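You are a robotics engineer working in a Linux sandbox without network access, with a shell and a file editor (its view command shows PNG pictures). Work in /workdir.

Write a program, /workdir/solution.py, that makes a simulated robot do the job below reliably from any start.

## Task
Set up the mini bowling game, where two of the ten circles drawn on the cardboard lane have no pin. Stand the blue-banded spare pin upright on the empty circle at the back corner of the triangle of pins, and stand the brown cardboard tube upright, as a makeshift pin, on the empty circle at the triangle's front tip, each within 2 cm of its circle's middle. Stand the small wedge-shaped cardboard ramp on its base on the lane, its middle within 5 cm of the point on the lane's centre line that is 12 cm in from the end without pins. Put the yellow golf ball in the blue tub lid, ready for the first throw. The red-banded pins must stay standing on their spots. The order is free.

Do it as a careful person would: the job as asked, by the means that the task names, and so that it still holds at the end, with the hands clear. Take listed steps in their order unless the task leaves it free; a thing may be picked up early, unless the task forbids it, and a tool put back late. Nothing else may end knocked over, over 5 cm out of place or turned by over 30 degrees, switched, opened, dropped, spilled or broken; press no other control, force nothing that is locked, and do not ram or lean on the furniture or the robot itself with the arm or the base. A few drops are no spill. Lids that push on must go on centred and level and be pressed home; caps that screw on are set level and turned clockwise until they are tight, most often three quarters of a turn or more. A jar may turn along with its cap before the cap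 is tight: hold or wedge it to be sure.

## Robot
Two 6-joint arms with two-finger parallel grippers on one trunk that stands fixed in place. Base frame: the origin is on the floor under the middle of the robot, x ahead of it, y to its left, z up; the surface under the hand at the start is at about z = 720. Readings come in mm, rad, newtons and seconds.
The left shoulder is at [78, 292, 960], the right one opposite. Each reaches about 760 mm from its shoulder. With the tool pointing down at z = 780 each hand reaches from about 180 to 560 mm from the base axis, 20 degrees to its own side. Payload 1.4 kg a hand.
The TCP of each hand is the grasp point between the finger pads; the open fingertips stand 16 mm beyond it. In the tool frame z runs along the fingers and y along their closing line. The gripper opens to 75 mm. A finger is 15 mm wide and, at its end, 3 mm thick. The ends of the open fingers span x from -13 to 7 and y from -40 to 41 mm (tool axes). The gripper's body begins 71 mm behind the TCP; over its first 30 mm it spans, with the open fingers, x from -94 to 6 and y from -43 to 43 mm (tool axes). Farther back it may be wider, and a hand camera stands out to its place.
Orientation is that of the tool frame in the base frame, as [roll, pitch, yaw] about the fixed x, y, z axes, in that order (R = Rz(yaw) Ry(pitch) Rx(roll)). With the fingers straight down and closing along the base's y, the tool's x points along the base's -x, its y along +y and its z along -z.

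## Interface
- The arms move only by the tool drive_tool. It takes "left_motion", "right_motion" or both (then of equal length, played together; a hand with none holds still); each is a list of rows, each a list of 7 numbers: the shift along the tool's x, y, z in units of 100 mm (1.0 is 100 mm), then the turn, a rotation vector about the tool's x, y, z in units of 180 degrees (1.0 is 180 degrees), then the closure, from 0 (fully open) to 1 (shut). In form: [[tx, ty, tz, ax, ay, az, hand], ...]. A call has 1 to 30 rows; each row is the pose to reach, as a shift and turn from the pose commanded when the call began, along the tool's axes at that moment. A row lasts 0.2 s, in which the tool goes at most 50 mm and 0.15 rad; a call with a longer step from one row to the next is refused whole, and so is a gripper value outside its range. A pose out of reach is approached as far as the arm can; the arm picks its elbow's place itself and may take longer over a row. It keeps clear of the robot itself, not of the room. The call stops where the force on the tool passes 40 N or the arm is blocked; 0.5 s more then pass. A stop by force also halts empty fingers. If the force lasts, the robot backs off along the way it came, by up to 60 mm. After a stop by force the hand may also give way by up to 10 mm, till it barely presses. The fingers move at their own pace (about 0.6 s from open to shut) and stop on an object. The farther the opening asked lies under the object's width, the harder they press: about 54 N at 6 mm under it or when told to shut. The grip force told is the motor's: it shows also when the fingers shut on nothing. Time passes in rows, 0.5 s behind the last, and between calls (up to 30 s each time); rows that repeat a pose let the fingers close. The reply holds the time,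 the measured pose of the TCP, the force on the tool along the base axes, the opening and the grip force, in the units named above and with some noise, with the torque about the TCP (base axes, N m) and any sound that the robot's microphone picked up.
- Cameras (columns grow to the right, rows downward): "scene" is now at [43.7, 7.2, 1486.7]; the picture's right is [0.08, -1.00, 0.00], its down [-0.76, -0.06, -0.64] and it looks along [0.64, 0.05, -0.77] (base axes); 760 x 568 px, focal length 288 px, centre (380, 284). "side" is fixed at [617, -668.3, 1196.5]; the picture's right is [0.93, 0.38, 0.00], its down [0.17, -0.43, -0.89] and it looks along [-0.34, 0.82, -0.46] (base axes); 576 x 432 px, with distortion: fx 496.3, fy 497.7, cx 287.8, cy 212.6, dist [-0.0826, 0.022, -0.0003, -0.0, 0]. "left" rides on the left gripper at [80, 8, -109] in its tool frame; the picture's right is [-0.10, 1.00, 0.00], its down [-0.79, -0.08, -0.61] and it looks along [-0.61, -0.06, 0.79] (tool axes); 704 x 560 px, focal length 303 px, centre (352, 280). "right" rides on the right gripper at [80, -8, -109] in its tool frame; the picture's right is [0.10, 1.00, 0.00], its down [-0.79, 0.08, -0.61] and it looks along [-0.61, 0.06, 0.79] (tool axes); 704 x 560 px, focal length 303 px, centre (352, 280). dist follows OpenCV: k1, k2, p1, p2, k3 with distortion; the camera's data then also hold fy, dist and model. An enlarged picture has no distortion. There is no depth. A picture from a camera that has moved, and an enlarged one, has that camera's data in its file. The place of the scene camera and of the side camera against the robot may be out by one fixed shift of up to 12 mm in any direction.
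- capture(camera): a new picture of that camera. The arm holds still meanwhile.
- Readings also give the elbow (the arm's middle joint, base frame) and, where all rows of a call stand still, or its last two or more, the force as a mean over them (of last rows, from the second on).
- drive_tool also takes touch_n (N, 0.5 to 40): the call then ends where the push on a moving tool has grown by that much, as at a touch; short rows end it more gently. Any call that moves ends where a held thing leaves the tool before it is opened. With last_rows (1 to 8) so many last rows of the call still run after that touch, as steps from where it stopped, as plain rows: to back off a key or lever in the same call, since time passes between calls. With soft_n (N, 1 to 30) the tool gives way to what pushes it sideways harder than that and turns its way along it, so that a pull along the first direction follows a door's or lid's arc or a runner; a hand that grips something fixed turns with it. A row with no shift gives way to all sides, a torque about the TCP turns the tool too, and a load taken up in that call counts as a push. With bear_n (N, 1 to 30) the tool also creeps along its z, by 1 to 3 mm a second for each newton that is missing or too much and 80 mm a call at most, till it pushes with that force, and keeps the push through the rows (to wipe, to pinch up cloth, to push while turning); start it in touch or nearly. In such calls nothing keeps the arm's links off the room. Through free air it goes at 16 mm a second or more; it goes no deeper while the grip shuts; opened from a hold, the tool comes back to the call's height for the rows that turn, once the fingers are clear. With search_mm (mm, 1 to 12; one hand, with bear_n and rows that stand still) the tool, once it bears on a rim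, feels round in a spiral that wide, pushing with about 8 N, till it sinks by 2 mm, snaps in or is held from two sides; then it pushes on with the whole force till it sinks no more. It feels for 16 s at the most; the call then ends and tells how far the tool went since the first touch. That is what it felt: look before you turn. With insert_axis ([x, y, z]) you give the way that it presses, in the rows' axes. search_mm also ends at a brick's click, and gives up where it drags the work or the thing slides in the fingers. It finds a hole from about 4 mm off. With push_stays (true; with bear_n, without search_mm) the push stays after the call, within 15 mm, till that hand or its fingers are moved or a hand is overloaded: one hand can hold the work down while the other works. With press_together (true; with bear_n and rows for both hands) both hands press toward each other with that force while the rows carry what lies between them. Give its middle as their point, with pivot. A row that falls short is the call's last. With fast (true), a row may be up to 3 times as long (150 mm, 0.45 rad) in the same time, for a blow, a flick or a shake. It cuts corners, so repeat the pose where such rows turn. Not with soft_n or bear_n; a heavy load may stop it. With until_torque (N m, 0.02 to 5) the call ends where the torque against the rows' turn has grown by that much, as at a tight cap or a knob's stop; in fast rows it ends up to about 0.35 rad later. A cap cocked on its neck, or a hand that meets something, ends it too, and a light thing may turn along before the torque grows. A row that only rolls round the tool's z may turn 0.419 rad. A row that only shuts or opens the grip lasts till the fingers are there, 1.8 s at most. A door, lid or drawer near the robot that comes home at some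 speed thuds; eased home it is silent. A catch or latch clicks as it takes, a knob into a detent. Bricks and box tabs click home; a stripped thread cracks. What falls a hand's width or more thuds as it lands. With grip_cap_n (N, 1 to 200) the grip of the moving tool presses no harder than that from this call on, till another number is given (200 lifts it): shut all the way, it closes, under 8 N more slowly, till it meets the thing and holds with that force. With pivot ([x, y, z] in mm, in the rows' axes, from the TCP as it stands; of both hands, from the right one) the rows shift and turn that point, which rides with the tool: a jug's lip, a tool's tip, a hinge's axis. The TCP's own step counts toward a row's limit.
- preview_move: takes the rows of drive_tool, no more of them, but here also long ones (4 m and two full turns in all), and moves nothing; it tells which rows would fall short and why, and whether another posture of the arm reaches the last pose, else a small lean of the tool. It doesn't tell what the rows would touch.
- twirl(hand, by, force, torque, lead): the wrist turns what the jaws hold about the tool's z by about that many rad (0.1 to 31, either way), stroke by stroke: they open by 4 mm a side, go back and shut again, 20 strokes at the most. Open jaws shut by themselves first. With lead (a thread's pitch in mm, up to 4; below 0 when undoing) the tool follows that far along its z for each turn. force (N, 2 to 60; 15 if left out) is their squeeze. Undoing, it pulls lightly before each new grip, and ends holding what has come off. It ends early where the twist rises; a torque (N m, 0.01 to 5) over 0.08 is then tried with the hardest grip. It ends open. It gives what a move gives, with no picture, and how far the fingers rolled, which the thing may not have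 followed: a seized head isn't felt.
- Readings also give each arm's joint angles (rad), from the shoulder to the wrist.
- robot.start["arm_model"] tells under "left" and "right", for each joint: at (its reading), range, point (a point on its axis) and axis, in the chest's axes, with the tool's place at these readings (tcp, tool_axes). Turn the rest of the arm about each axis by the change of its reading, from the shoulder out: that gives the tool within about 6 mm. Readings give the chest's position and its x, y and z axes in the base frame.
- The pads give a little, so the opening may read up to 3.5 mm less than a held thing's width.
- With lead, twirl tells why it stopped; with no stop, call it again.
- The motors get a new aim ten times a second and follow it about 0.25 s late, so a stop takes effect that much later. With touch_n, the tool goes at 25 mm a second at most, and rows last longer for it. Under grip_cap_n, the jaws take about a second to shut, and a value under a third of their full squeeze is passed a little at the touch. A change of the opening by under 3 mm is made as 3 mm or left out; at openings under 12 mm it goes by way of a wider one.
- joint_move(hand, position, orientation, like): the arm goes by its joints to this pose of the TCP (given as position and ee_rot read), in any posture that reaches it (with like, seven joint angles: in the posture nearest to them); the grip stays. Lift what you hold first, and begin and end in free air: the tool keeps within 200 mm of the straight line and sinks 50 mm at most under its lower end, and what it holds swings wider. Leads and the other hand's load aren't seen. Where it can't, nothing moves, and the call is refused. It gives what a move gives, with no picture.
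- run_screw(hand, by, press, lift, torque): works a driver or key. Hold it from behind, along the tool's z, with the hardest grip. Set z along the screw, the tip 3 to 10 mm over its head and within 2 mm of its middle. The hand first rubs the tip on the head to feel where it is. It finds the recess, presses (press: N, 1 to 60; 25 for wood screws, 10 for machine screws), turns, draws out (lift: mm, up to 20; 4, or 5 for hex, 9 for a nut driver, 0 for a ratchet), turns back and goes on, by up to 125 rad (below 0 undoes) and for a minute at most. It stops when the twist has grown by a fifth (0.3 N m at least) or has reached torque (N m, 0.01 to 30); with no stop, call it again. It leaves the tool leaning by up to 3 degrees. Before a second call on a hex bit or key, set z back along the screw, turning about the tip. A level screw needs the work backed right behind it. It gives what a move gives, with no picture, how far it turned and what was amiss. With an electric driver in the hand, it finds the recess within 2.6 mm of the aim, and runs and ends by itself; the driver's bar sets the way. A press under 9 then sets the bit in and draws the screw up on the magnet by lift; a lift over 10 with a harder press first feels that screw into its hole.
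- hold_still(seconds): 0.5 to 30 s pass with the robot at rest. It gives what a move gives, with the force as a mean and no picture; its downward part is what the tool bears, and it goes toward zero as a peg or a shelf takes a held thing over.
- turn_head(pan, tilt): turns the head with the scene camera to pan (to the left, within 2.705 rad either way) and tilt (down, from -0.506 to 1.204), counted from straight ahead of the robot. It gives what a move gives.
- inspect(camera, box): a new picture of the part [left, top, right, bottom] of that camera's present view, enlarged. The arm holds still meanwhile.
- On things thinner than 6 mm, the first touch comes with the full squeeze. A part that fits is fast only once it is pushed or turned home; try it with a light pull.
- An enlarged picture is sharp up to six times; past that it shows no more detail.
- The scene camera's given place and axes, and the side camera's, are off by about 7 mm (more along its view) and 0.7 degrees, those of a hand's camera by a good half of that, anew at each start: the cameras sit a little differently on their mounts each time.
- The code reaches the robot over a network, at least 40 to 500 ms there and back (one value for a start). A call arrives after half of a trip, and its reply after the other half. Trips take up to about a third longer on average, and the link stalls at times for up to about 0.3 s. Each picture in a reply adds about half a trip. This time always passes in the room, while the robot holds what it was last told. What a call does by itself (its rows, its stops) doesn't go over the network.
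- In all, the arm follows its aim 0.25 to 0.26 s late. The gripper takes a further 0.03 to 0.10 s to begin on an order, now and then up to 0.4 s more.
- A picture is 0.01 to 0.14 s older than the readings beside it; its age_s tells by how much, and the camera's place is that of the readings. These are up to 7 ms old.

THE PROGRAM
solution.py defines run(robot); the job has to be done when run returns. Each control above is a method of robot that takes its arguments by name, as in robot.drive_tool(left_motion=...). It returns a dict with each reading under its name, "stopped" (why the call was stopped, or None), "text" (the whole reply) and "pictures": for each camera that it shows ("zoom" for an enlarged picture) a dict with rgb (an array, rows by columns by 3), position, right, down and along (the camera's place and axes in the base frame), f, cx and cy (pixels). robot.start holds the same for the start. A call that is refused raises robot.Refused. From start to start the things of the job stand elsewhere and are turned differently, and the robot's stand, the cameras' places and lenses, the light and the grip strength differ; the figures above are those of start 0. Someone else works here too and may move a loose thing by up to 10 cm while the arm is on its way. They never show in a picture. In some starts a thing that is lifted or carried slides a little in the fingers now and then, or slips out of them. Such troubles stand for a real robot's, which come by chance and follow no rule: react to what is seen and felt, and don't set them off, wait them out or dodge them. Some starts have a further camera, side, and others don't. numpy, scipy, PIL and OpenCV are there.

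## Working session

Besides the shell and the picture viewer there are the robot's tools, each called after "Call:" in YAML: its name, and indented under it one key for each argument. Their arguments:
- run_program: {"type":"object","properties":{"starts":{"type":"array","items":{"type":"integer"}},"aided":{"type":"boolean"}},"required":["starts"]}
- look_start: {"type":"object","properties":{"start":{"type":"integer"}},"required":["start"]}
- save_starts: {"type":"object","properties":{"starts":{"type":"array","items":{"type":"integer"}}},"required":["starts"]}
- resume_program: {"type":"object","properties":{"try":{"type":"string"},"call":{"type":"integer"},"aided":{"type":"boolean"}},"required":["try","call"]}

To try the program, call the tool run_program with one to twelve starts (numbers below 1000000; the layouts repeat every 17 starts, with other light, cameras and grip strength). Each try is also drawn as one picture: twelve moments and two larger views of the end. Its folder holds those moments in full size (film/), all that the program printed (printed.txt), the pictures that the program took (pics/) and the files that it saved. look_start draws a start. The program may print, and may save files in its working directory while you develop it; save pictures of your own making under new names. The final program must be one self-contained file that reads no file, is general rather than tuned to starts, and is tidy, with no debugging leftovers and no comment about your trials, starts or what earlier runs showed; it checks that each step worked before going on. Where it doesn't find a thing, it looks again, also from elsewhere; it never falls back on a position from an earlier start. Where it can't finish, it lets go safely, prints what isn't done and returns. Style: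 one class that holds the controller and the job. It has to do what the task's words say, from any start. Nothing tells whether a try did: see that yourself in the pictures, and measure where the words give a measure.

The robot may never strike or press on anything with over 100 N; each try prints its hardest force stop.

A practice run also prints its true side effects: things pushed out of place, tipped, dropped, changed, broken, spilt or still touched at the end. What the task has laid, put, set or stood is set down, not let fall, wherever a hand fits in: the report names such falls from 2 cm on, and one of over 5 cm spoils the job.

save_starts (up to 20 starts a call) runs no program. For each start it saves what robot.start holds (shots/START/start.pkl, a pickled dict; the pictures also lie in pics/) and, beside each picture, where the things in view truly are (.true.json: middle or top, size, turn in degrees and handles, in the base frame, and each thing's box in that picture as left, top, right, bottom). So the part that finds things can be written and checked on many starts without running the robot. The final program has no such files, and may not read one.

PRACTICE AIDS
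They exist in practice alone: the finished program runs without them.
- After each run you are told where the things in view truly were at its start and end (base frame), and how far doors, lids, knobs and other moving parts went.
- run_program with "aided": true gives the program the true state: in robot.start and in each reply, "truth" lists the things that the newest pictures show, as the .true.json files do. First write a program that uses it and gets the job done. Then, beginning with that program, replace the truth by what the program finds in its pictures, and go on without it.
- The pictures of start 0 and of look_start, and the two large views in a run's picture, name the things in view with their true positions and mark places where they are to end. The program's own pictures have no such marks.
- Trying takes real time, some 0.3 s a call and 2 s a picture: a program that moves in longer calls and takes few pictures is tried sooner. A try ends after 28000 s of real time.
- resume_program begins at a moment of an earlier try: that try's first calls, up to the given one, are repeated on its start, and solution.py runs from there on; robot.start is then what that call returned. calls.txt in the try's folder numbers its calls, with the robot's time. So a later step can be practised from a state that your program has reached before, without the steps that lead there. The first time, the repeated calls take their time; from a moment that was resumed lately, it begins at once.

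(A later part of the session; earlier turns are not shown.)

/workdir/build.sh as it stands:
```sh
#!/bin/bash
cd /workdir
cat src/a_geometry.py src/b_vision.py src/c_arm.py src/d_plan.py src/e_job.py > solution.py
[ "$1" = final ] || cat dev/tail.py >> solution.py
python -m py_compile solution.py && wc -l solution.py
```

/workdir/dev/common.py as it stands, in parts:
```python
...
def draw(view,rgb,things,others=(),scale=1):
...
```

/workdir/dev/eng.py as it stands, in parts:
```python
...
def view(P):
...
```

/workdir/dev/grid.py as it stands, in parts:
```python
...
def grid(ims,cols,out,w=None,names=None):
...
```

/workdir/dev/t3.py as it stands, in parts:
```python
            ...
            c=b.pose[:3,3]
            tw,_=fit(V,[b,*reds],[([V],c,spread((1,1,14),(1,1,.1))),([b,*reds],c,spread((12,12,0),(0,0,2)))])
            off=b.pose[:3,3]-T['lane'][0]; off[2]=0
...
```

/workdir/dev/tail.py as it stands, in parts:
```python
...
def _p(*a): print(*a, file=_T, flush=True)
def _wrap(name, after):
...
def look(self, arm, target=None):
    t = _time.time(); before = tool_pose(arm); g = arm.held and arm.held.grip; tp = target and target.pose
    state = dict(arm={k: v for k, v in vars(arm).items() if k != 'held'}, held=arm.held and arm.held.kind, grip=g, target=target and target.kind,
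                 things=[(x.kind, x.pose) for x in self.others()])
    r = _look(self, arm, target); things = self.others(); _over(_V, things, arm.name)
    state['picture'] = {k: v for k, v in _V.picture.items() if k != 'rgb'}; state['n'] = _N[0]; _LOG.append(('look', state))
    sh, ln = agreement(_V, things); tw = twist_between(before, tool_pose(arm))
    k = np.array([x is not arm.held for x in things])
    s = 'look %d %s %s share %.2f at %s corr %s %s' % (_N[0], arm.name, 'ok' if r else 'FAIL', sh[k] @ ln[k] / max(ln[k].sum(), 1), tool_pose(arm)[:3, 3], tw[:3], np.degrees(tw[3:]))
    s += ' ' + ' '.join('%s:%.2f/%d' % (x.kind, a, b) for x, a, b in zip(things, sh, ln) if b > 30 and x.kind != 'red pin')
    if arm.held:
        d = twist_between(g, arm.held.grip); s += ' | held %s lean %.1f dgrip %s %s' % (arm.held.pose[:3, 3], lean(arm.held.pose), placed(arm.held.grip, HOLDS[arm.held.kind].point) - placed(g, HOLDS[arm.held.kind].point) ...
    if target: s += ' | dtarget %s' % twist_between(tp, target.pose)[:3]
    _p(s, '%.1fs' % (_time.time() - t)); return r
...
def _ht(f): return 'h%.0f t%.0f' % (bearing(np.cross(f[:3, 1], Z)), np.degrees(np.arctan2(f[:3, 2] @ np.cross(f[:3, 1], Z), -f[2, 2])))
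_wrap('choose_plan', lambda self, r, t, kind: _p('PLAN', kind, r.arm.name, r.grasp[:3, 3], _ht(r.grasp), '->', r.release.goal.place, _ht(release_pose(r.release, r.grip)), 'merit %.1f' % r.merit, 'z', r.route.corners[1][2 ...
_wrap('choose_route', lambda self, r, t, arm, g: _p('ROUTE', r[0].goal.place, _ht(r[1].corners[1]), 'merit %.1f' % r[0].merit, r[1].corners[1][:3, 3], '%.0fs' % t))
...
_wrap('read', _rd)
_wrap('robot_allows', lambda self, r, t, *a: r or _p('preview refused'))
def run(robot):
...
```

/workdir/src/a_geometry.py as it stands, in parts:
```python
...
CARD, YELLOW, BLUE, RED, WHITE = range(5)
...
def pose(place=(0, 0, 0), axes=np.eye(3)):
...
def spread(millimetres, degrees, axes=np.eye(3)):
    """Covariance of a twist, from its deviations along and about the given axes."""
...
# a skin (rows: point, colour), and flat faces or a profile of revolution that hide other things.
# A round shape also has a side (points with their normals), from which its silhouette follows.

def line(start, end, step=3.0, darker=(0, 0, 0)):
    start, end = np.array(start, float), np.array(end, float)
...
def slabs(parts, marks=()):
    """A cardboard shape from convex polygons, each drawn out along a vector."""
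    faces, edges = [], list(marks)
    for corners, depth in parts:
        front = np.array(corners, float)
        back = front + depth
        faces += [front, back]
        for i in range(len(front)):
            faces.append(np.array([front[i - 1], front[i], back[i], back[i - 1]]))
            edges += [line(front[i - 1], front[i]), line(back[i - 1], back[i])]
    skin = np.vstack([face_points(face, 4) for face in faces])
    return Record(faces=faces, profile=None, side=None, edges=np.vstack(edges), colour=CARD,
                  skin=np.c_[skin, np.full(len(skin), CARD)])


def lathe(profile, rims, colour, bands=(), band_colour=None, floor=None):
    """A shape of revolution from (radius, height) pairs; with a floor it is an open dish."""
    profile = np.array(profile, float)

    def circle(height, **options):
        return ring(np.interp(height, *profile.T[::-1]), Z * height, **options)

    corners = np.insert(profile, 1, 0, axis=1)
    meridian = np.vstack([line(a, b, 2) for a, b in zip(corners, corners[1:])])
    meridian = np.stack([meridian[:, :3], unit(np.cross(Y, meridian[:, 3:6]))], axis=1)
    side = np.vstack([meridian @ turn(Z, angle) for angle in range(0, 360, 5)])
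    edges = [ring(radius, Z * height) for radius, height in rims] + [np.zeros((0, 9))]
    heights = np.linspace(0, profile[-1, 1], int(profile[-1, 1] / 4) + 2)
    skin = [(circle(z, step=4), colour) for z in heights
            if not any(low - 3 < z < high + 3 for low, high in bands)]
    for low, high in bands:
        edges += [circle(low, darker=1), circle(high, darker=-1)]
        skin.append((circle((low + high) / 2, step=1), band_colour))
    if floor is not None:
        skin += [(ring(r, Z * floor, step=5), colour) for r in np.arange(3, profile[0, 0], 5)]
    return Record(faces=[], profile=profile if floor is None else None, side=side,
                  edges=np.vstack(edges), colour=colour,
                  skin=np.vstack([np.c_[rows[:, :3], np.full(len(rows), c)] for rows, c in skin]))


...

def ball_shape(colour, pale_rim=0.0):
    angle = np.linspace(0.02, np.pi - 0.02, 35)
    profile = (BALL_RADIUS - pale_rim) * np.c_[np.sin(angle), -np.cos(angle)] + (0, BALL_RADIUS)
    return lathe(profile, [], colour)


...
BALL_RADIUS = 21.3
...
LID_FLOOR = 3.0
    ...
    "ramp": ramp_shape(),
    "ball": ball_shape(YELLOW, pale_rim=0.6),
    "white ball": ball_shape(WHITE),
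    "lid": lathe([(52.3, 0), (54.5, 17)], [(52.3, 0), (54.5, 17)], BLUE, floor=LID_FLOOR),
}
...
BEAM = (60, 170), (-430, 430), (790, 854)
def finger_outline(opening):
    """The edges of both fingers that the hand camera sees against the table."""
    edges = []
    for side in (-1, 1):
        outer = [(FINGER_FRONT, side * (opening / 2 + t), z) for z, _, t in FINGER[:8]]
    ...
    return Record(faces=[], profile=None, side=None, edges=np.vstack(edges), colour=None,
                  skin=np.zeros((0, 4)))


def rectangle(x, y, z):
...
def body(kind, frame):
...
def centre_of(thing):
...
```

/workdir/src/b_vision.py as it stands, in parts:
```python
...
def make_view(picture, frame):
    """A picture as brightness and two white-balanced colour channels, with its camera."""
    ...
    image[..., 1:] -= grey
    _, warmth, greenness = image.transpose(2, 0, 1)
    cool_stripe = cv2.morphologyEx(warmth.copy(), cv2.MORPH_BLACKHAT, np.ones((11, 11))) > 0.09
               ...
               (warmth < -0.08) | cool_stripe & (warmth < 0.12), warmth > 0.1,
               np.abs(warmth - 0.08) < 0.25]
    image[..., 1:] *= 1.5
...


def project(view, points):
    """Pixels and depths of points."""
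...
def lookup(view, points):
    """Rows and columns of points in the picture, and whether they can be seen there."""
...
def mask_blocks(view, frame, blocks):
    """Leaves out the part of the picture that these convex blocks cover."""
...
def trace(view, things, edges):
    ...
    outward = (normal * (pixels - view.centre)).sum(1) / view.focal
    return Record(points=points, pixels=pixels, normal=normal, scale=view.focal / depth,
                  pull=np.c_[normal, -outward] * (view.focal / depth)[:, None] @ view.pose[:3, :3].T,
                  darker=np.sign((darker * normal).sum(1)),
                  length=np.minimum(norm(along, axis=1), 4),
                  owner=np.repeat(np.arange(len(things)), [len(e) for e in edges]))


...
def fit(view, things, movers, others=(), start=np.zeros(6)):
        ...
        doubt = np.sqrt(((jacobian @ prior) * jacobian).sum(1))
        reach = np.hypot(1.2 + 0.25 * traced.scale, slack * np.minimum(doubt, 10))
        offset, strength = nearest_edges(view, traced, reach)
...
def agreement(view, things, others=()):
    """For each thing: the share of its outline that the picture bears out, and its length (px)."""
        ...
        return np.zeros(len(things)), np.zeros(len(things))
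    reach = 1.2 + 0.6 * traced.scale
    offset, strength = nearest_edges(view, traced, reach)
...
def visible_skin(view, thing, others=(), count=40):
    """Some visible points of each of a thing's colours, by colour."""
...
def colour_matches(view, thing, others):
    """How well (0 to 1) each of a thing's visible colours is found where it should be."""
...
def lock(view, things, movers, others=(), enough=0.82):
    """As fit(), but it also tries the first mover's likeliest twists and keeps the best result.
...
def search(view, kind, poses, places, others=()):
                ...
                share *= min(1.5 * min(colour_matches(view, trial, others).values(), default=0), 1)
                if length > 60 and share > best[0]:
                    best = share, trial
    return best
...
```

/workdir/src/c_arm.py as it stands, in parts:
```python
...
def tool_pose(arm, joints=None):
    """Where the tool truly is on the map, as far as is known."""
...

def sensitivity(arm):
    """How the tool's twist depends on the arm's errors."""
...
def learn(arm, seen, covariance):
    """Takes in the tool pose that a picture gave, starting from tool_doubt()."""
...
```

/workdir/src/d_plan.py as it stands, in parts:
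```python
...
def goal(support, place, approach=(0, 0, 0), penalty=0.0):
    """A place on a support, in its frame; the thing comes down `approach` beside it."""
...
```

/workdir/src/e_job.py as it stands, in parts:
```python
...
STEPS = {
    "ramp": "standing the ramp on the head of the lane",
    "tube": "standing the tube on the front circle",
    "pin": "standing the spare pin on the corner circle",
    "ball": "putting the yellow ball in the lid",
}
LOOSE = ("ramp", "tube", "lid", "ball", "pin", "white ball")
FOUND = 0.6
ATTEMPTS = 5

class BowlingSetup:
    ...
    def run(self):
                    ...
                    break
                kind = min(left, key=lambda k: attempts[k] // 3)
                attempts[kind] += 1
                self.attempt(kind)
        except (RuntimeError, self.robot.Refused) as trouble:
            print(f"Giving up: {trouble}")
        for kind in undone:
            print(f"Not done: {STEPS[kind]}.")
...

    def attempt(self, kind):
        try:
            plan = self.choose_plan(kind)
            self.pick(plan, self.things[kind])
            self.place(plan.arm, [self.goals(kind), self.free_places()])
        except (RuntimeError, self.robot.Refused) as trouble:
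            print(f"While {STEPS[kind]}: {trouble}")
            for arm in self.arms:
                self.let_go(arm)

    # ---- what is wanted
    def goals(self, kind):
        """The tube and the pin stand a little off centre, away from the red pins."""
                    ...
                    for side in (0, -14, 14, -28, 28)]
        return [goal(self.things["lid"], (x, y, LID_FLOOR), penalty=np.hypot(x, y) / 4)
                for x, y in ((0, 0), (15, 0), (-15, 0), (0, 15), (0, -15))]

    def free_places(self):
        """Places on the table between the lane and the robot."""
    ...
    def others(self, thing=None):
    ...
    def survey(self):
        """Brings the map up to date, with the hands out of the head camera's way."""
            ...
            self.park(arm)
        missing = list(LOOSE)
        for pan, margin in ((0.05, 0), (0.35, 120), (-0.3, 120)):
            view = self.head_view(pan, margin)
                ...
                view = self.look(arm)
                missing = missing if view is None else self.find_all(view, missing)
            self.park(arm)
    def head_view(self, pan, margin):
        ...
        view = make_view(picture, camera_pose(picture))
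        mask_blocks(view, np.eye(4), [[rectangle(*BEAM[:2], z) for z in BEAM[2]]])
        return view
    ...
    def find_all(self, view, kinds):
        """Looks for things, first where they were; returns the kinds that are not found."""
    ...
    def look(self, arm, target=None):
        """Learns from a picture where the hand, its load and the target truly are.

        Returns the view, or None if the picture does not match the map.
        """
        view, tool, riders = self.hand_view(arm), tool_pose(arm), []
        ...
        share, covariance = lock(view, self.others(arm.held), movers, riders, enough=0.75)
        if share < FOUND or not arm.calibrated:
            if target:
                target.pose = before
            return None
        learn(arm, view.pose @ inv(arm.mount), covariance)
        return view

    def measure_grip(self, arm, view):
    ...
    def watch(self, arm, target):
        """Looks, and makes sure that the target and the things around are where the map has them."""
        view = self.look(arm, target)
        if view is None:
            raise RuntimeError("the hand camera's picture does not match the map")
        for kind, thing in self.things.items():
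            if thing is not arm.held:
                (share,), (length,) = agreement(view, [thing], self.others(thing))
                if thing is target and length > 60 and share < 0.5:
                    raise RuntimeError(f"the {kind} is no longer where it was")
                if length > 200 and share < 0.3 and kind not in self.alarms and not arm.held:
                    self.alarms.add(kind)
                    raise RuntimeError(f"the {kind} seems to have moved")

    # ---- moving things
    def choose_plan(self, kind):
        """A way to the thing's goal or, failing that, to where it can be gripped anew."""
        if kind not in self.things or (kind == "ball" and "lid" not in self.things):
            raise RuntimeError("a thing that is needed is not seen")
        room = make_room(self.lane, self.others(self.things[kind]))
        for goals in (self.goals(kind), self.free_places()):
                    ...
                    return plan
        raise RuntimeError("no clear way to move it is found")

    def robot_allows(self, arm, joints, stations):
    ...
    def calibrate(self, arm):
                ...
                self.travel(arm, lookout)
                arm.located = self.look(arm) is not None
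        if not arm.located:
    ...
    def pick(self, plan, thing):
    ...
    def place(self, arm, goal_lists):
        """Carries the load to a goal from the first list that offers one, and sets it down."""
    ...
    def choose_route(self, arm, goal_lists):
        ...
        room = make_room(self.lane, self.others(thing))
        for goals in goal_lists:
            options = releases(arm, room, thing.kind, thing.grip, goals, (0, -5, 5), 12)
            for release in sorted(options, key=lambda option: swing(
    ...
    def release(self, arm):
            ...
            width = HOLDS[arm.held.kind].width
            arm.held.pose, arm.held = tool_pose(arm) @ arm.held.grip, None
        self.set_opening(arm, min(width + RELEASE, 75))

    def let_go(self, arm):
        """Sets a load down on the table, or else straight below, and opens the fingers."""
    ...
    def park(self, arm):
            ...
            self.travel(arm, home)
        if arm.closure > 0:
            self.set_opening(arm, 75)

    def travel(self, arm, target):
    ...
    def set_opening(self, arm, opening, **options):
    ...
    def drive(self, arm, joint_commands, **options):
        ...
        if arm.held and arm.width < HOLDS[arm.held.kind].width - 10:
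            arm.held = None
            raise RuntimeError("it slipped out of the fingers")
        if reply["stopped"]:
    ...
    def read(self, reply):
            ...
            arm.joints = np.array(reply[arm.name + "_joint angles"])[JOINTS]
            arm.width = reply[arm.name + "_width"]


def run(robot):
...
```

View /workdir/runs/007_start2/o044_survey.jpg

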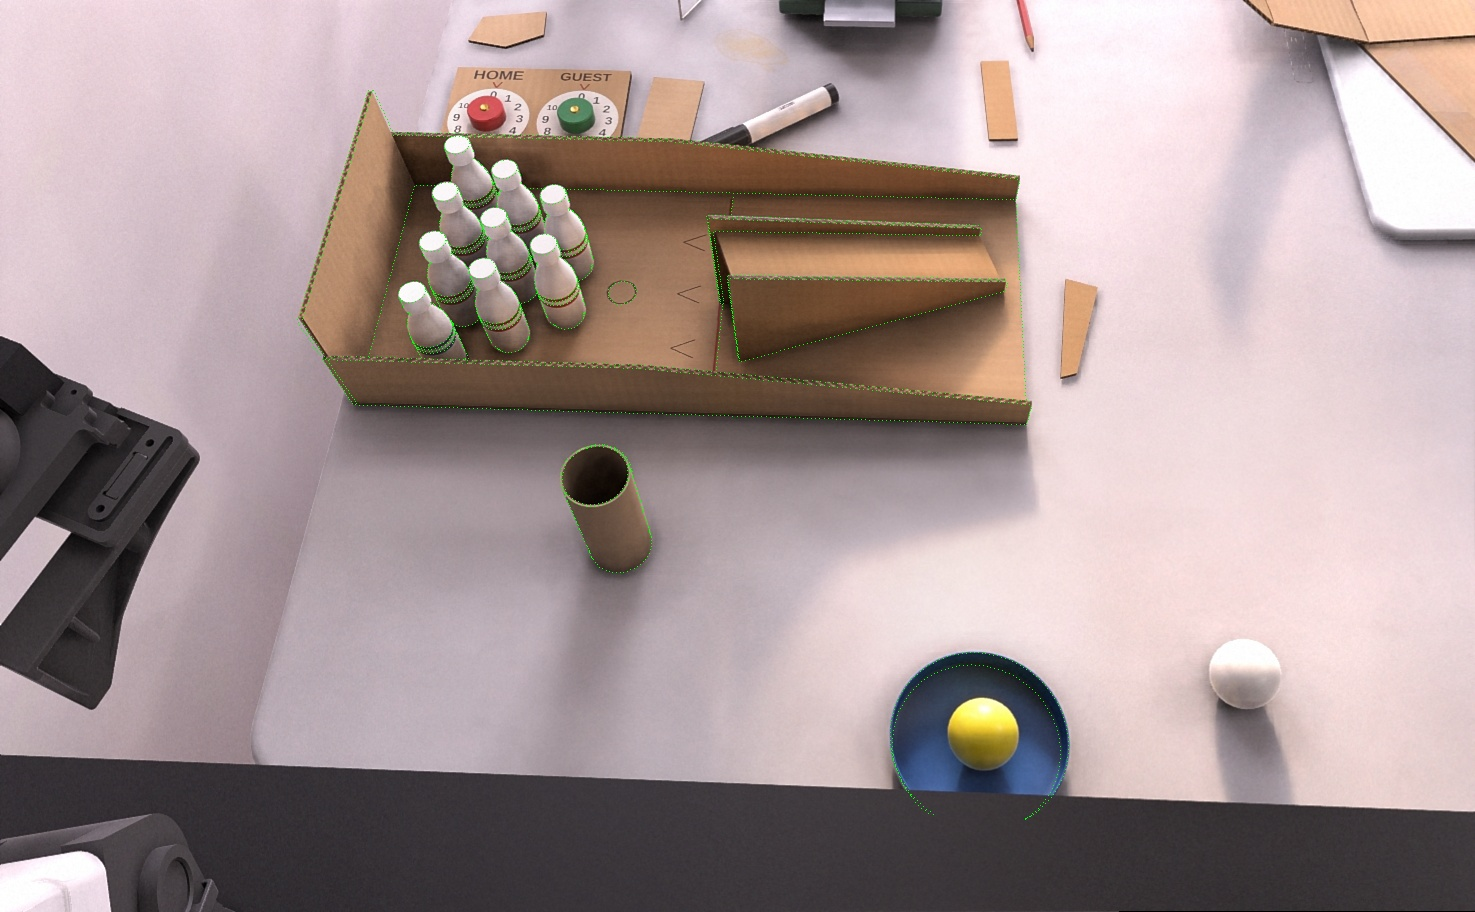

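```bash
cd /workdir && grep -v follow runs/007_start2/trace.txt | cut -c1-420 | sed -n '44,90p'; cat runs/007_start2/printed.txt
```

```text
opening left 0 -> 17.4
look 27 left ok share 0.89 at [356.7 253.  815.5] corr [-0.9 -0.6 -0.9] [ 0.1  0.2 -0.1] lane:0.92/1432 ramp:0.62/75 tube:1.00/792 ball:0.97/160 pin:0.87/578 white ball:0.29/162 | held [361.8 251.6 737.4] lean 0.7 dgrip [-0.1  0.1  0.3] [-0.1 -0.3  0. ] 1.8s
ROUTE [181.   69.5   3. ] h-19 t16 merit 18.4 [504.3 317.6 882. ] 2s
look 28 left ok share 0.88 at [502.  315.8 883.1] corr [-0.6 -1.4  1.6] [-0.1 -0.2 -0. ] lane:0.98/3062 ramp:0.88/681 tube:1.00/98 ball:0.08/49 pin:0.91/609 white ball:0.05/287 | held [508.4 314.5 805. ] lean 0.5 dgrip [-0.1  0.2  0.2] [-0.2 -0.   0. ] 2.1s
look 29 left ok share 0.88 at [503.9 317.7 866.7] corr [-0.1 -0.3 -0.5] [ 0.   0.1 -0.1] lane:0.97/3003 ramp:0.84/686 tube:1.00/72 pin:0.90/581 white ball:0.03/281 | held [509.8 316.2 788.2] lean 0.2 dgrip [-0.2 -0.1  0.4] [-0.2  0.2  0. ] 1.8s
look 30 left ok share 0.87 at [504.2 317.4 835.5] corr [0.8 0.7 0.6] [-0.  -0.1  0. ] lane:0.97/2769 ramp:0.87/669 pin:0.95/592 white ball:0.01/207 | held [509.5 315.8 757.2] lean 0.5 dgrip [ 0.1  0.1 -0.2] [-0.   0.1  0. ] 1.8s
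look 31 left ok share 0.87 at [502.4 317.6 814.1] corr [-0.8 -0.5 -0.5] [ 0.   0.2 -0. ] lane:0.97/2493 ramp:0.84/697 pin:0.79/538 white ball:0.00/177 | held [507.9 315.7 735.5] lean 0.6 dgrip [-0.4 -0.2  0.4] [-0.   0.6  0. ] 1.9s
look 32 left ok share 0.75 at [504.5 307.5 806.6] corr [ 0.2 -0.8 -1.1] [-0.   0.1  0.4] lane:0.89/2426 ramp:0.90/680 pin:0.89/504 white ball:0.00/167 | held [510.7 305.5 727.8] lean 0.4 dgrip [-0.3 -0.1  0.4] [-0.1  0.4  0. ] 1.7s
look 33 left ok share 0.77 at [504.7 307.  801.3] corr [ 0.6 -0.8  0.2] [ 0. -0.  0.] lane:0.91/2385 ramp:0.92/676 pin:0.90/486 white ball:0.00/159 | held [510.1 305.5 722.7] lean 1.1 dgrip [ 0.  -0.1 -0.1] [-0.   1.5  0. ] 1.7s
opening left 31.6 -> 31.5
opening left 75 -> 75.0
find_all 34 missing [] red 0.80 fallen 0 lane [581.6 125.6 720. ] y91 l0 0.90; ramp [583.5   1.  725.6] y-70 l0 0.94; tube [372.2 159.2 720.1] y0 l0 1.00; lid [245.2 -81.9 719.7] y0 l0 0.67; ball [397.   70.7 719.4] y0 l0 1.00; pin [511.4 306.8 723.1] y-9 l1 0.88; white ball [413.1 175.  719.9] y-0 l0 0.96; 2s
preview refused
preview refused
preview refused
preview refused
preview refused
preview refused
preview refused
PLAN ball left [394.   71.2 743.7] h-10 t0 -> [0. 0. 3.] h-70 t0 merit 34.9 z 780.0 14s
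opening left 64.6 -> 66.4
look 35 left ok share 0.87 at [398.   74.9 870.6] corr [ 2.   4.7 -1.4] [ 0.2 -0.2 -0.2] lane:0.95/1518 ramp:0.89/654 tube:0.94/796 lid:0.72/385 ball:1.00/190 pin:0.78/432 white ball:0.07/93 | dtarget [-0.1  0.1 -0. ] 1.9s
look 36 left ok share 0.88 at [397.3  70.9 799.4] corr [ 1.4  0.6 -0.5] [ 0.  -0.1  0.1] lane:0.98/969 ramp:0.96/154 tube:0.99/881 lid:0.82/215 ball:1.00/281 white ball:0.04/90 | dtarget [-0.1  0.2  0. ] 1.6s
look 37 left ok share 0.86 at [388.6  73.7 759.4] corr [-1.4 -1.  -0.5] [ 0.2 -0.  -0.3] lane:0.95/404 tube:1.00/652 ball:1.00/319 white ball:0.08/99 | dtarget [0.  0.2 0. ] 1.7s
look 38 left ok share 0.83 at [392.5  71.5 745.2] corr [-0.2 -0.   0.3] [ 0. -0.  0.] lane:0.85/374 tube:1.00/484 ball:1.00/320 white ball:0.09/100 | dtarget [-0.3 -0.2  0.1] 1.4s
opening left 0 -> 41.6
look 39 left ok share 0.85 at [396.   69.6 758.8] corr [-0.4 -0.1 -0.3] [-0.1  0.2  0.1] lane:0.97/566 tube:0.99/560 ball:1.00/204 white ball:0.02/124 | held [398.8  68.8 735.4] lean 0.3 dgrip [ 1.3 -0.1 -1. ] [0. 0. 0.] 1.8s
ROUTE [0. 0. 3.] h-70 t-0 merit 17.5 [244.3 -79.1 779.4] 3s
look 40 left ok share 0.83 at [246.2 -81.1 778.8] corr [ 1.  -0.4 -2.4] [ 0.2 -0.2  0. ] lane:0.85/237 lid:0.83/880 ball:0.96/192 | held [247.2 -82.9 755.8] lean 0.3 dgrip [ 0.9  0.3 -0.4] [-0. -0. -0.] | dtarget [-0.1  0.3  0. ] 1.5s
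look 41 left ok share 0.94 at [244.8 -79.2 757.5] corr [ 0.8  0.  -0.1] [ 0.3 -0.   0.1] lane:0.91/132 lid:0.94/967 ball:0.78/188 | held [245.9 -81.2 733.8] lean 0.4 dgrip [-0.4  0.2  0.8] [-0. -0. -0.] | dtarget [0.3 0.3 0.1] 1.6s
look 42 left ok share 0.92 at [244.2 -78.6 751.9] corr [ 0.3 -0.4  0.5] [ 0.1 -0.  -0.1] lane:0.93/112 lid:0.91/975 ball:0.83/212 | held [245.  -80.6 727.8] lean 0.2 dgrip [ 0.1 -0.2  0.3] [ 0. -0.  0.] | dtarget [ 0.2  0.2 -0. ] 1.4s
look 43 left ok share 0.89 at [244.7 -79.6 747.7] corr [-0.3  0.6  0.1] [ 0.1  0.1 -0.1] lane:0.96/92 lid:0.88/984 ball:0.81/216 | held [245.5 -81.7 723.6] lean 0.3 dgrip [ 0.1 -0.1  0.1] [ 0. -0.  0.] 1.5s
opening left 55.6 -> 55.6
opening left 75 -> 74.5
find_all 44 missing ['ball'] red 0.82 fallen 0 lane [581.6 125.6 720. ] y91 l0 0.89; ramp [583.3   1.  725.9] y-70 l0 0.94; tube [372.1 159.1 720.2] y0 l0 0.99; lid [245.2 -81.9 719.8] y0 l0 0.68; pin [511.2 306.1 723.4] y-9 l1 0.90; white ball [412.9 174.9 719.9] y-0 l0 0.93; 3s
find_all 45 missing ['ball'] red 0.80 fallen 0 lane [581.6 125.6 720. ] y91 l0 0.90; ramp [583.3   1.  725.9] y-70 l0 0.93; tube [372.1 159.1 720.2] y0 l0 0.99; lid [245.2 -81.9 719.8] y0 l0 0.69; pin [511.2 306.1 723.4] y-9 l1 0.88; white ball [412.9 174.9 719.9] y-0 l0 1.00; 2s
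find_all 46 missing ['ball'] red 0.76 fallen 0 lane [581.6 125.6 720. ] y91 l0 0.90; ramp [583.3   1.  725.9] y-70 l0 0.92; tube [372.1 159.1 720.2] y0 l0 0.99; lid [245.2 -81.9 719.8] y0 l0 0.68; pin [511.2 306.1 723.4] y-9 l1 0.89; white ball [412.9 174.9 719.9] y-0 l0 0.58; 1s
look 47 left ok share 0.87 at [380.  117.1 952.7] corr [-0.9 -1.1  2.6] [-0.5  0.   0.2] lane:0.90/2398 ramp:0.93/847 tube:0.95/646 lid:0.85/851 pin:0.89/496 white ball:0.05/99 1.8s
find_all 48 missing ['ball'] red 0.81 fallen 0 lane [581.6 125.6 720. ] y91 l0 0.90; ramp [583.3   1.  725.9] y-70 l0 0.93; tube [372.1 159.1 720.2] y0 l0 0.95; lid [245.2 -81.9 719.8] y0 l0 0.85; pin [511.2 306.1 723.4] y-9 l1 0.89; white ball [412.9 174.9 719.9] y-0 l0 0.05; 0s
look 49 left ok share 0.89 at [287.2 228.8 887.9] corr [ 0.8 -1.4 -0.6] [-0.2 -0.7 -0.1] lane:0.99/306 tube:0.99/287 lid:0.90/421 white ball:0.24/97 1.4s
find_all 50 missing ['ball'] red 0.00 fallen 0 lane [581.6 125.6 720. ] y91 l0 0.99; ramp [583.3   1.  725.9] y-70 l0 0.00; tube [372.1 159.1 720.2] y0 l0 0.99; lid [245.2 -81.9 719.8] y0 l0 0.90; pin [511.2 306.1 723.4] y-9 l1 0.00; white ball [412.9 174.9 719.9] y-0 l0 0.24; 0s
look 51 left ok share 0.86 at [477.4 180.4 924.9] corr [-1.3  1.8  1. ] [0.1 0.6 0.2] lane:0.92/3460 ramp:0.81/809 tube:0.96/95 pin:0.92/588 white ball:0.00/152 1.7s
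find_all 52 missing ['ball'] red 0.82 fallen 0 lane [581.6 125.6 720. ] y91 l0 0.92; ramp [583.3   1.  725.9] y-70 l0 0.81; tube [372.1 159.1 720.2] y0 l0 0.96; lid [245.2 -81.9 719.8] y0 l0 0.00; pin [511.2 306.1 723.4] y-9 l1 0.92; white ball [412.9 174.9 719.9] y-0 l0 0.00; 0s
look 53 left ok share 0.87 at [292.2  31.5 883.3] corr [ 1.5 -1.3 -1.9] [ 0.1 -0.4  0.1] lane:0.98/908 tube:0.98/742 lid:0.80/795 white ball:0.20/47 1.7s
find_all 54 missing ['ball'] red 0.00 fallen 0 lane [581.6 125.6 720. ] y91 l0 0.98; ramp [583.3   1.  725.9] y-70 l0 0.00; tube [372.1 159.1 720.2] y0 l0 0.98; lid [245.2 -81.9 719.8] y0 l0 0.80; pin [511.2 306.1 723.4] y-9 l1 1.00; white ball [412.9 174.9 719.9] y-0 l0 0.20; 0s
look 55 right ok share 0.90 at [ 403.3 -115.7  951.6] corr [20.6  1.7 -1. ] [-0.3 -0.4  0.4] lane:0.90/1736 ramp:0.94/890 tube:0.98/460 lid:0.93/312 pin:0.85/218 white ball:0.06/101 3.4s
find_all 56 missing ['ball'] red 0.00 fallen 0 lane [581.6 125.6 720. ] y91 l0 0.90; ramp [583.3   1.  725.9] y-70 l0 0.94; tube [372.1 159.1 720.2] y0 l0 0.98; lid [245.2 -81.9 719.8] y0 l0 0.93; pin [511.2 306.1 723.4] y-9 l1 0.85; white ball [412.9 174.9 719.9] y-0 l0 0.06; 0s
While standing the tube on the front circle: no clear way to carry it is found
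While setting it aside: no clear way to carry it is found
While standing the tube on the front circle: no clear way to move it is found
While standing the tube on the front circle: no clear way to move it is found
While putting the yellow ball in the lid: a thing that is needed is not seen
While standing the tube on the front circle: no clear way to move it is found
While standing the tube on the front circle: no clear way to move it is found
Not done: standing the tube on the front circle.
```

```bash
cd /workdir/dev && cat > t7.py <<'EOF'
from common import *
P,vp,free,things=pickle.load(open('/workdir/runs/007_start2/v044.pkl','rb'))
V=make_view(P,vp); V.free=free
T=[body(k,p) for k,p in things]
b=body('ball',pose([245.5,-81.7,723.6]))
print(agreement(V,[b],T), colour_matches(V,b,T))
pts=visible_skin(V,b,T); print({k:len(v) for k,v in pts.items()})
for k,v in pts.items():
    r,c,_=lookup(V,v); print(V.image[r,c]/[1,1.5,1.5])
print(V.image[735,983]/[1,1.5,1.5],P['rgb'][735,983], P['rgb'][600,800])
w=[t for t in T if t.kind=='white ball'][0]; print(project(V,centre_of(w)), agreement(V,[w],[t for t in T if t is not w]))
EOF
python t7.py
```

```text
(array([0.42]), array([224.71])) {np.int64(1): np.float64(0.7916666666666666)}
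{np.int64(1): 40}
[[ 5.13  1.03  0.48]
 [ 4.4   0.75  0.35]
 [ 5.32  0.73  0.44]
 [ 4.32  1.16  0.52]
 [ 4.43  0.34  0.19]
 [ 4.46  1.35  0.61]
 [ 5.15  1.13  0.56]
 [ 4.48 -0.63  0.01]
 [ 4.39  0.22  0.13]
 [ 4.58 -0.17  0.08]
 [ 5.2   0.29  0.21]
 [ 4.83  1.3   0.57]
 [ 5.1   1.2   0.57]
 [ 5.07  1.16  0.55]
 [ 5.4   0.46  0.31]
 [ 4.81  0.24  0.17]
 [ 4.4   1.41  0.64]
 [ 4.73  1.02  0.45]
 [ 4.43  1.25  0.56]
 [ 4.42 -0.11  0.08]
 [ 4.41  0.39  0.21]
 [ 4.38  0.33  0.17]
 [ 4.41 -0.58  0.01]
 [ 4.46 -0.66  0.01]
 [ 5.17  1.08  0.54]
 [ 5.48  0.25  0.21]
 [ 5.46  0.26  0.21]
 [ 4.33  0.88  0.42]
 [ 4.65  0.4   0.2 ]
 [ 4.87  1.2   0.54]
 [ 4.44  0.29  0.18]
 [ 4.66  0.35  0.22]
 [ 5.18  1.08  0.54]
 [ 4.43 -0.45  0.01]
 [ 5.13  1.04  0.49]
 [ 4.55  0.26  0.17]
 [ 5.45  0.35  0.26]
 [ 5.33  0.69  0.43]
 [ 4.55  0.32  0.17]
 [ 5.43  0.29  0.23]]
[4.75 1.36 0.61] [181 153  34] [204 189 196]
(array([600.94, 475.76]), np.float64(820.2374303462013)) (array([0.93]), array([79.28]))
```

```bash
cd /workdir/dev && cat >> t7.py <<'EOF'
import grid
ims=[draw(V,P['rgb'],[b],T,3)[1900:2500,2600:3300]]
b2=body('ball',b.pose); print(lock(V,[b2],[([b2],centre_of(b2),spread((8,8,2),0))],T)[0], b2.pose[:3,3], colour_matches(V,b2,T))
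ims.append(draw(V,P['rgb'],[b2],T,3)[1900:2500,2600:3300])
ims.append(cv2.resize(np.dstack([V.colours[YELLOW]*255]*3).astype(np.uint8),None,fx=3,fy=3)[1900:2500,2600:3300])
grid.grid(ims,3,'t.png',500)
EOF
python t7.py | tail -1
```

```text
0.605226144839198 [246.6  -82.63 723.74] {np.int64(1): np.float64(0.9583333333333333)}
```

View /workdir/dev/t.png

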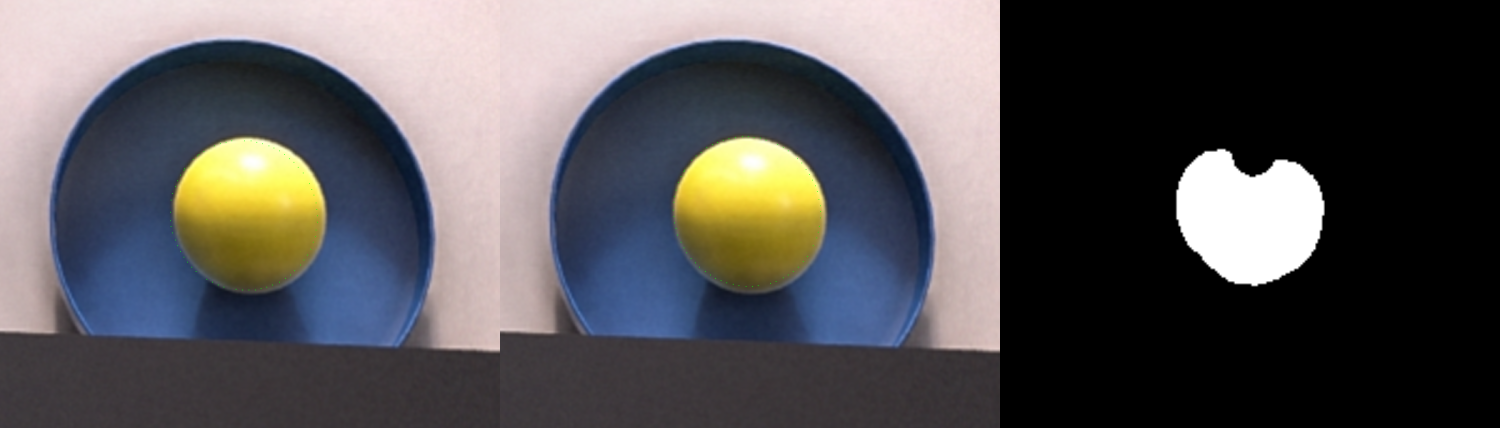

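```bash
cd /workdir && python - <<'EOF'
import re
def sub(f,a,b,n=1):
    s=open(f).read(); assert s.count(a)>=1,(f,a); open(f,'w').write(s.replace(a,b) if n==0 else s.replace(a,b,n))
g='src/a_geometry.py'
sub(g,'''# A round shape also has a side (points with their normals), from which its silhouette follows.
''','''# A round shape also has a side (points with their normals), from which its silhouette follows.
# Its blur tells how far (mm) an edge may seem to lie from its place.
''')
sub(g,'''    return Record(faces=faces, profile=None, side=None, edges=np.vstack(edges), colour=CARD,
                  skin=np.c_[skin, np.full(len(skin), CARD)])


def lathe(profile, rims, colour, bands=(), band_colour=None, floor=None):''','''    return Record(faces=faces, profile=None, side=None, edges=np.vstack(edges), colour=CARD,
                  skin=np.c_[skin, np.full(len(skin), CARD)], blur=0.6)


def lathe(profile, rims, colour, bands=(), band_colour=None, floor=None, blur=0.6):''')
sub(g,'''                  edges=np.vstack(edges), colour=colour,
''','''                  edges=np.vstack(edges), colour=colour, blur=blur,
''')
sub(g,'''def ball_shape(colour, pale_rim=0.0):
    angle = np.linspace(0.02, np.pi - 0.02, 35)
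    profile = (BALL_RADIUS - pale_rim) * np.c_[np.sin(angle), -np.cos(angle)] + (0, BALL_RADIUS)
    return lathe(profile, [], colour)
''','''def arc(radius, centre, degrees):
    """Part of a profile: a circle from its lowest point on."""
    angle = np.radians(np.arange(1, degrees, 5))
    return radius * np.c_[np.sin(angle), -np.cos(angle)] + centre


def ball_shape(colour):
    return lathe(arc(BALL_RADIUS - 0.2, (0, BALL_RADIUS), 180), [], colour, blur=1.5)


def lid_shape():
    rim = [(54.5, 17)]
    return lathe([*arc(1, (51.3, 1), 82), *rim], rim, BLUE, floor=LID_FLOOR, blur=0.9)
''')
sub(g,'ball_shape(YELLOW, pale_rim=0.6)','ball_shape(YELLOW)')
sub(g,'lathe([(52.3, 0), (54.5, 17)], [(52.3, 0), (54.5, 17)], BLUE, floor=LID_FLOOR),','lid_shape(),')
sub(g,'skin=np.zeros((0, 4)))','skin=np.zeros((0, 4)), blur=0.6)')
v='src/b_vision.py'
sub(v,'''    _, warmth, greenness = image''','''    brightness, warmth, greenness = image''')
sub(v,'''np.abs(warmth - 0.08) < 0.25]''','''(np.abs(warmth - 0.08) < 0.25) & (brightness > np.median(brightness) - 1)]''')
sub(v,'''    return Record(points=points, pixels=pixels, normal=normal, scale=view.focal / depth,
                  pull=np.c_[normal, -outward] * (view.focal / depth)[:, None] @ view.pose[:3, :3].T,
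                  darker=np.sign((darker * normal).sum(1)),
                  length=np.minimum(norm(along, axis=1), 4),
                  owner=np.repeat(np.arange(len(things)), [len(e) for e in edges]))
''','''    owner, scale = np.repeat(np.arange(len(things)), [len(e) for e in edges]), view.focal / depth
    return Record(points=points, pixels=pixels, normal=normal, owner=owner,
                  blur=scale * np.array([thing.shape.blur for thing in things])[owner],
                  pull=np.c_[normal, -outward] * scale[:, None] @ view.pose[:3, :3].T,
                  darker=np.sign((darker * normal).sum(1)),
                  length=np.minimum(norm(along, axis=1), 4))
''')
sub(v,'1.2 + 0.25 * traced.scale','1.2 + 0.4 * traced.blur')
sub(v,'1.2 + 0.6 * traced.scale','1.2 + traced.blur')
sub(v,'''                if length > 60 and share > best[0]:
''','''                if share > best[0] and length > max(60, 0.45 * agreement(view, [trial])[1][0]):
''')
j='src/e_job.py'
sub(j,'ATTEMPTS = 5','ATTEMPTS = 6')
sub(j,'''                kind = min(left, key=lambda k: attempts[k] // 3)
                attempts[kind] += 1
                self.attempt(kind)
''','''                kind = min(left, key=lambda k: attempts[k] // 3)
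                plan = self.choose_plan(kind)
                attempts[kind] += 1 if plan else 3
                if plan:
                    self.attempt(kind, plan)
''')
sub(j,'''    def attempt(self, kind):
        try:
            plan = self.choose_plan(kind)
            self.pick(plan, self.things[kind])
            self.place(plan.arm, [self.goals(kind), self.free_places()])
        except (RuntimeError, self.robot.Refused) as trouble:
            print(f"While {STEPS[kind]}: {trouble}")
            for arm in self.arms:
                self.let_go(arm)
''','''    def attempt(self, kind, plan):
        """The ball is kept in the hand while a lid that has been moved is looked for."""
        for _ in range(3):
            try:
                if not plan.arm.held:
                    self.pick(plan, self.things[kind])
                return self.place(plan.arm, [self.goals(kind), self.free_places()])
            except (RuntimeError, self.robot.Refused) as trouble:
                print(f"While {STEPS[kind]}: {trouble}")
            if kind != "ball" or not plan.arm.held:
                break
            self.survey()
        self.let_go(plan.arm)
''')
sub(j,'''        return [goal(self.things["lid"], (x, y, LID_FLOOR), penalty=np.hypot(x, y) / 4)
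                for x, y in ((0, 0), (15, 0), (-15, 0), (0, 15), (0, -15))]
''','''        return [goal(self.things["lid"], (x, y, LID_FLOOR), penalty=np.hypot(x, y) / 4)
                for x, y in ((0, 0), (15, 0), (-15, 0), (0, 15), (0, -15)) if "lid" in self.things]
''')
sub(j,'''        missing = list(LOOSE)
''','''        held = [arm.held.kind for arm in self.arms if arm.held]
        missing = [kind for kind in LOOSE if kind not in held]
''')
sub(j,'missing = missing if view is None else self.find_all(view, missing)','missing = self.find_all(view, missing) if view.matched else missing')
sub(j,'''        Returns the view, or None if the picture does not match the map.
''','''        Returns the view, which tells whether the picture matched the map.
''')
sub(j,'''        if share < FOUND or not arm.calibrated:
            if target:
                target.pose = before
            return None
        learn(arm, view.pose @ inv(arm.mount), covariance)
        return view
''','''        view.matched = share > FOUND and arm.calibrated
        if view.matched:
            learn(arm, view.pose @ inv(arm.mount), covariance)
        elif target:
            target.pose = before
        view.pose = tool_pose(arm) @ arm.mount
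        ride_along(arm)
        return view
''')
sub(j,'''        view = self.look(arm, target)
        if view is None:
            raise RuntimeError("the hand camera's picture does not match the map")
        for kind, thing in self.things.items():
            if thing is not arm.held:
                (share,), (length,) = agreement(view, [thing], self.others(thing))
                if thing is target and length > 60 and share < 0.5:
                    raise RuntimeError(f"the {kind} is no longer where it was")
                if length > 200 and share < 0.3 and kind not in self.alarms and not arm.held:
                    self.alarms.add(kind)
                    raise RuntimeError(f"the {kind} seems to have moved")
''','''        view, things = self.look(arm, target), self.others(arm.held)
        shares, lengths = agreement(view, things, [arm.held] if arm.held else [])
        for thing, share, length in zip(things, shares, lengths):
            if thing is target and length > 60 and share < 0.5:
                raise RuntimeError(f"the {thing.kind} is no longer where it was")
            if length > 200 and share < 0.3 and thing.kind not in self.alarms and not arm.held:
                self.alarms.add(thing.kind)
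                raise RuntimeError(f"the {thing.kind} seems to have moved")
        if not view.matched and lengths.sum() > 300:
            raise RuntimeError("the hand camera's picture does not match the map")
''')
sub(j,'''        if kind not in self.things or (kind == "ball" and "lid" not in self.things):
            raise RuntimeError("a thing that is needed is not seen")
''','''        if kind not in self.things or not self.goals(kind):
            return print(f"A thing that is needed for {STEPS[kind]} is not seen.")
''')
sub(j,'''        raise RuntimeError("no clear way to move it is found")
''','''        return print(f"No clear way is found for {STEPS[kind]}.")
''')
sub(j,'arm.located = self.look(arm) is not None','arm.located = self.look(arm).matched')
sub(j,'''        for goals in goal_lists:
            options''','''        for goals in filter(None, goal_lists):
            options''')
sub(j,'''        if arm.closure > 0:
            self.set_opening(arm, 75)
''','''        if arm.closure > 0 and not arm.held:
            self.set_opening(arm, 75)
''')
sub(j,'''            arm.held.pose, arm.held = tool_pose(arm) @ arm.held.grip, None
''','''            arm.held = None
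''')
sub(j,'''            arm.width = reply[arm.name + "_width"]
''','''            arm.width = reply[arm.name + "_width"]
            ride_along(arm)
''')
sub('src/c_arm.py','''def sensitivity(arm):''','''def ride_along(arm):
    if arm.held:
        arm.held.pose = tool_pose(arm) @ arm.held.grip


def sensitivity(arm):''')
t='dev/tail.py'
sub(t,"'ok' if r else 'FAIL'","'ok' if r.matched else 'FAIL'")
sub(t,"lambda self, r, t, kind: _p('PLAN'","lambda self, r, t, kind: _p('!! choose none', kind) if r is None else _p('PLAN'")
sub(t,"_wrap('robot_allows'","_wrap('pick', lambda *a: 0); _wrap('place', lambda *a: 0); _wrap('survey', lambda *a: 0)\n_wrap('robot_allows'")
sub('dev/t3.py','tw,_=fit','fit')
EOF
cd dev && python t7.py | tail -2; python t3.py
```

```text
(array([600.96, 475.79]), np.float64(820.275753871212)) (array([1.]), array([76.34]))
0.9999999958012323 [246.13 -83.62 723.9 ] {np.int64(1): 1}
1 (1.4s) lane 0.71>0.93 pins 0.83 6s | ramp 0.98 (-1 0 1) 8s | tube 0.98 (-0 1 1) 1s | pin 0.90 (-1 -0 1) 1s | ball 1.00 (-0 0 -1) 0s | lid 1.00 (-1 1 -0) 0s | whit 1.00 (-1 1 0) 1s
2 (1.3s) lane 0.80>0.91 pins 0.80 7s | ramp 0.99 (-0 0 -1) 7s | tube 0.96 (-0 0 1) 1s | pin 0.88 (-1 -0 1) 1s | ball 1.00 (1 0 -1) 0s | lid 0.61 (-1 1 0) 0s | whit 0.94 (-1 1 0) 1s
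11 (1.5s) lane 0.77>0.92 pins 0.79 6s | ramp 0.96 (0 0 -1) 6s | tube 1.00 (-1 0 1) 1s | pin 0.92 (-1 -1 1) 1s | ball 0.87 (1 1 -1) 0s | lid 1.00 (-1 0 1) 0s | whit 1.00 (-1 1 1) 1s
13 (1.5s) lane 0.83>0.84 pins 0.80 5s | ramp 0.89 (-1 0 1) 7s | tube 0.98 (-0 1 0) 1s | pin 0.89 (-1 -0 1) 1s | ball 0.92 (1 1 -1) 0s | lid 0.99 (-2 1 1) 0s | whit 1.00 (-1 1 1) 1s
15 (1.6s) lane 0.88>0.88 pins 0.83 6s | ramp 0.95 (-0 0 -1) 8s | tube 0.97 (-0 0 0) 1s | pin 0.89 (-1 -1 1) 1s | ball 0.96 (0 0 -1) 0s | lid 1.00 (-1 1 2) 0s | whit 1.00 (-1 0 1) 1s
3 (1.4s) lane 0.86>0.86 pins 0.82 6s | ramp 0.94 (-0 1 -0) 7s | tube 0.93 (0 1 -0) 1s | pin 0.87 (-1 -1 1) 1s | ball 0.92 (-1 1 -0) 0s | lid 1.00 (-1 1 1) 0s | whit 1.00 (-1 1 1) 1s
4 (1.0s) lane 0.93>0.94 pins 0.80 6s | ramp 0.99 (-1 1 2) 6s | tube 0.99 (-1 0 2) 1s | pin 0.88 (-1 -0 1) 0s | ball 0.87 (-0 1 -0) 0s | lid 1.00 (-1 1 0) 0s | whit 1.00 (-1 1 1) 1s
5 (0.9s) lane 0.90>0.91 pins 0.81 5s | ramp 0.98 (-1 1 1) 8s | tube 0.98 (-0 1 0) 1s | pin 0.87 (-1 -0 1) 0s | ball 0.83 (0 1 -1) 0s | lid 0.99 (-1 1 1) 0s | whit 1.00 (-1 1 1) 1s
6 (1.0s) lane 0.89>0.89 pins 0.84 5s | ramp 0.95 (-1 1 1) 6s | tube 0.98 (-0 1 0) 1s | pin 0.85 (-1 -1 1) 1s | ball 1.00 (1 0 -0) 0s | lid 1.00 (-1 1 1) 0s | whit 1.00 (-1 1 1) 1s
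7 (1.1s) lane 0.89>0.92 pins 0.80 6s | ramp 0.96 (0 0 -1) 7s | tube 0.96 (-0 0 1) 1s | pin 0.85 (-1 -0 0) 1s | ball 0.83 (0 1 -0) 0s | lid 1.00 (-1 1 1) 0s | whit 1.00 (-1 1 1) 1s
8 (0.9s) lane 0.87>0.89 pins 0.84 5s | ramp 0.96 (-1 1 2) 6s | tube 0.96 (-0 0 0) 1s | pin 0.86 (-1 -0 1) 1s | ball 1.00 (0 0 -1) 0s | lid 1.00 (-1 1 1) 0s | whit 1.00 (-0 1 0) 1s
9 (1.1s) lane 0.89>0.90 pins 0.78 7s | ramp 0.93 (1 -0 -2) 8s | tube 0.94 (-0 0 1) 1s | pin 0.88 (-1 -1 1) 1s | ball 1.00 (-0 1 -1) 0s | lid 0.75 (-1 1 0) 0s | whit 1.00 (-1 1 1) 1s
```

```bash
cd /workdir && python - <<'EOF'
def sub(f,a,b):
    s=open(f).read(); assert s.count(a)==1,(f,a); open(f,'w').write(s.replace(a,b))
sub('src/e_job.py','mask_blocks(view, np.eye(4), [[rectangle(*BEAM[:2], z) for z in BEAM[2]]])','mask_blocks(view, pose(12 * X), [[rectangle(*BEAM[:2], z) for z in BEAM[2]]])')
EOF
./build.sh
```

```text
1561 solution.py
```

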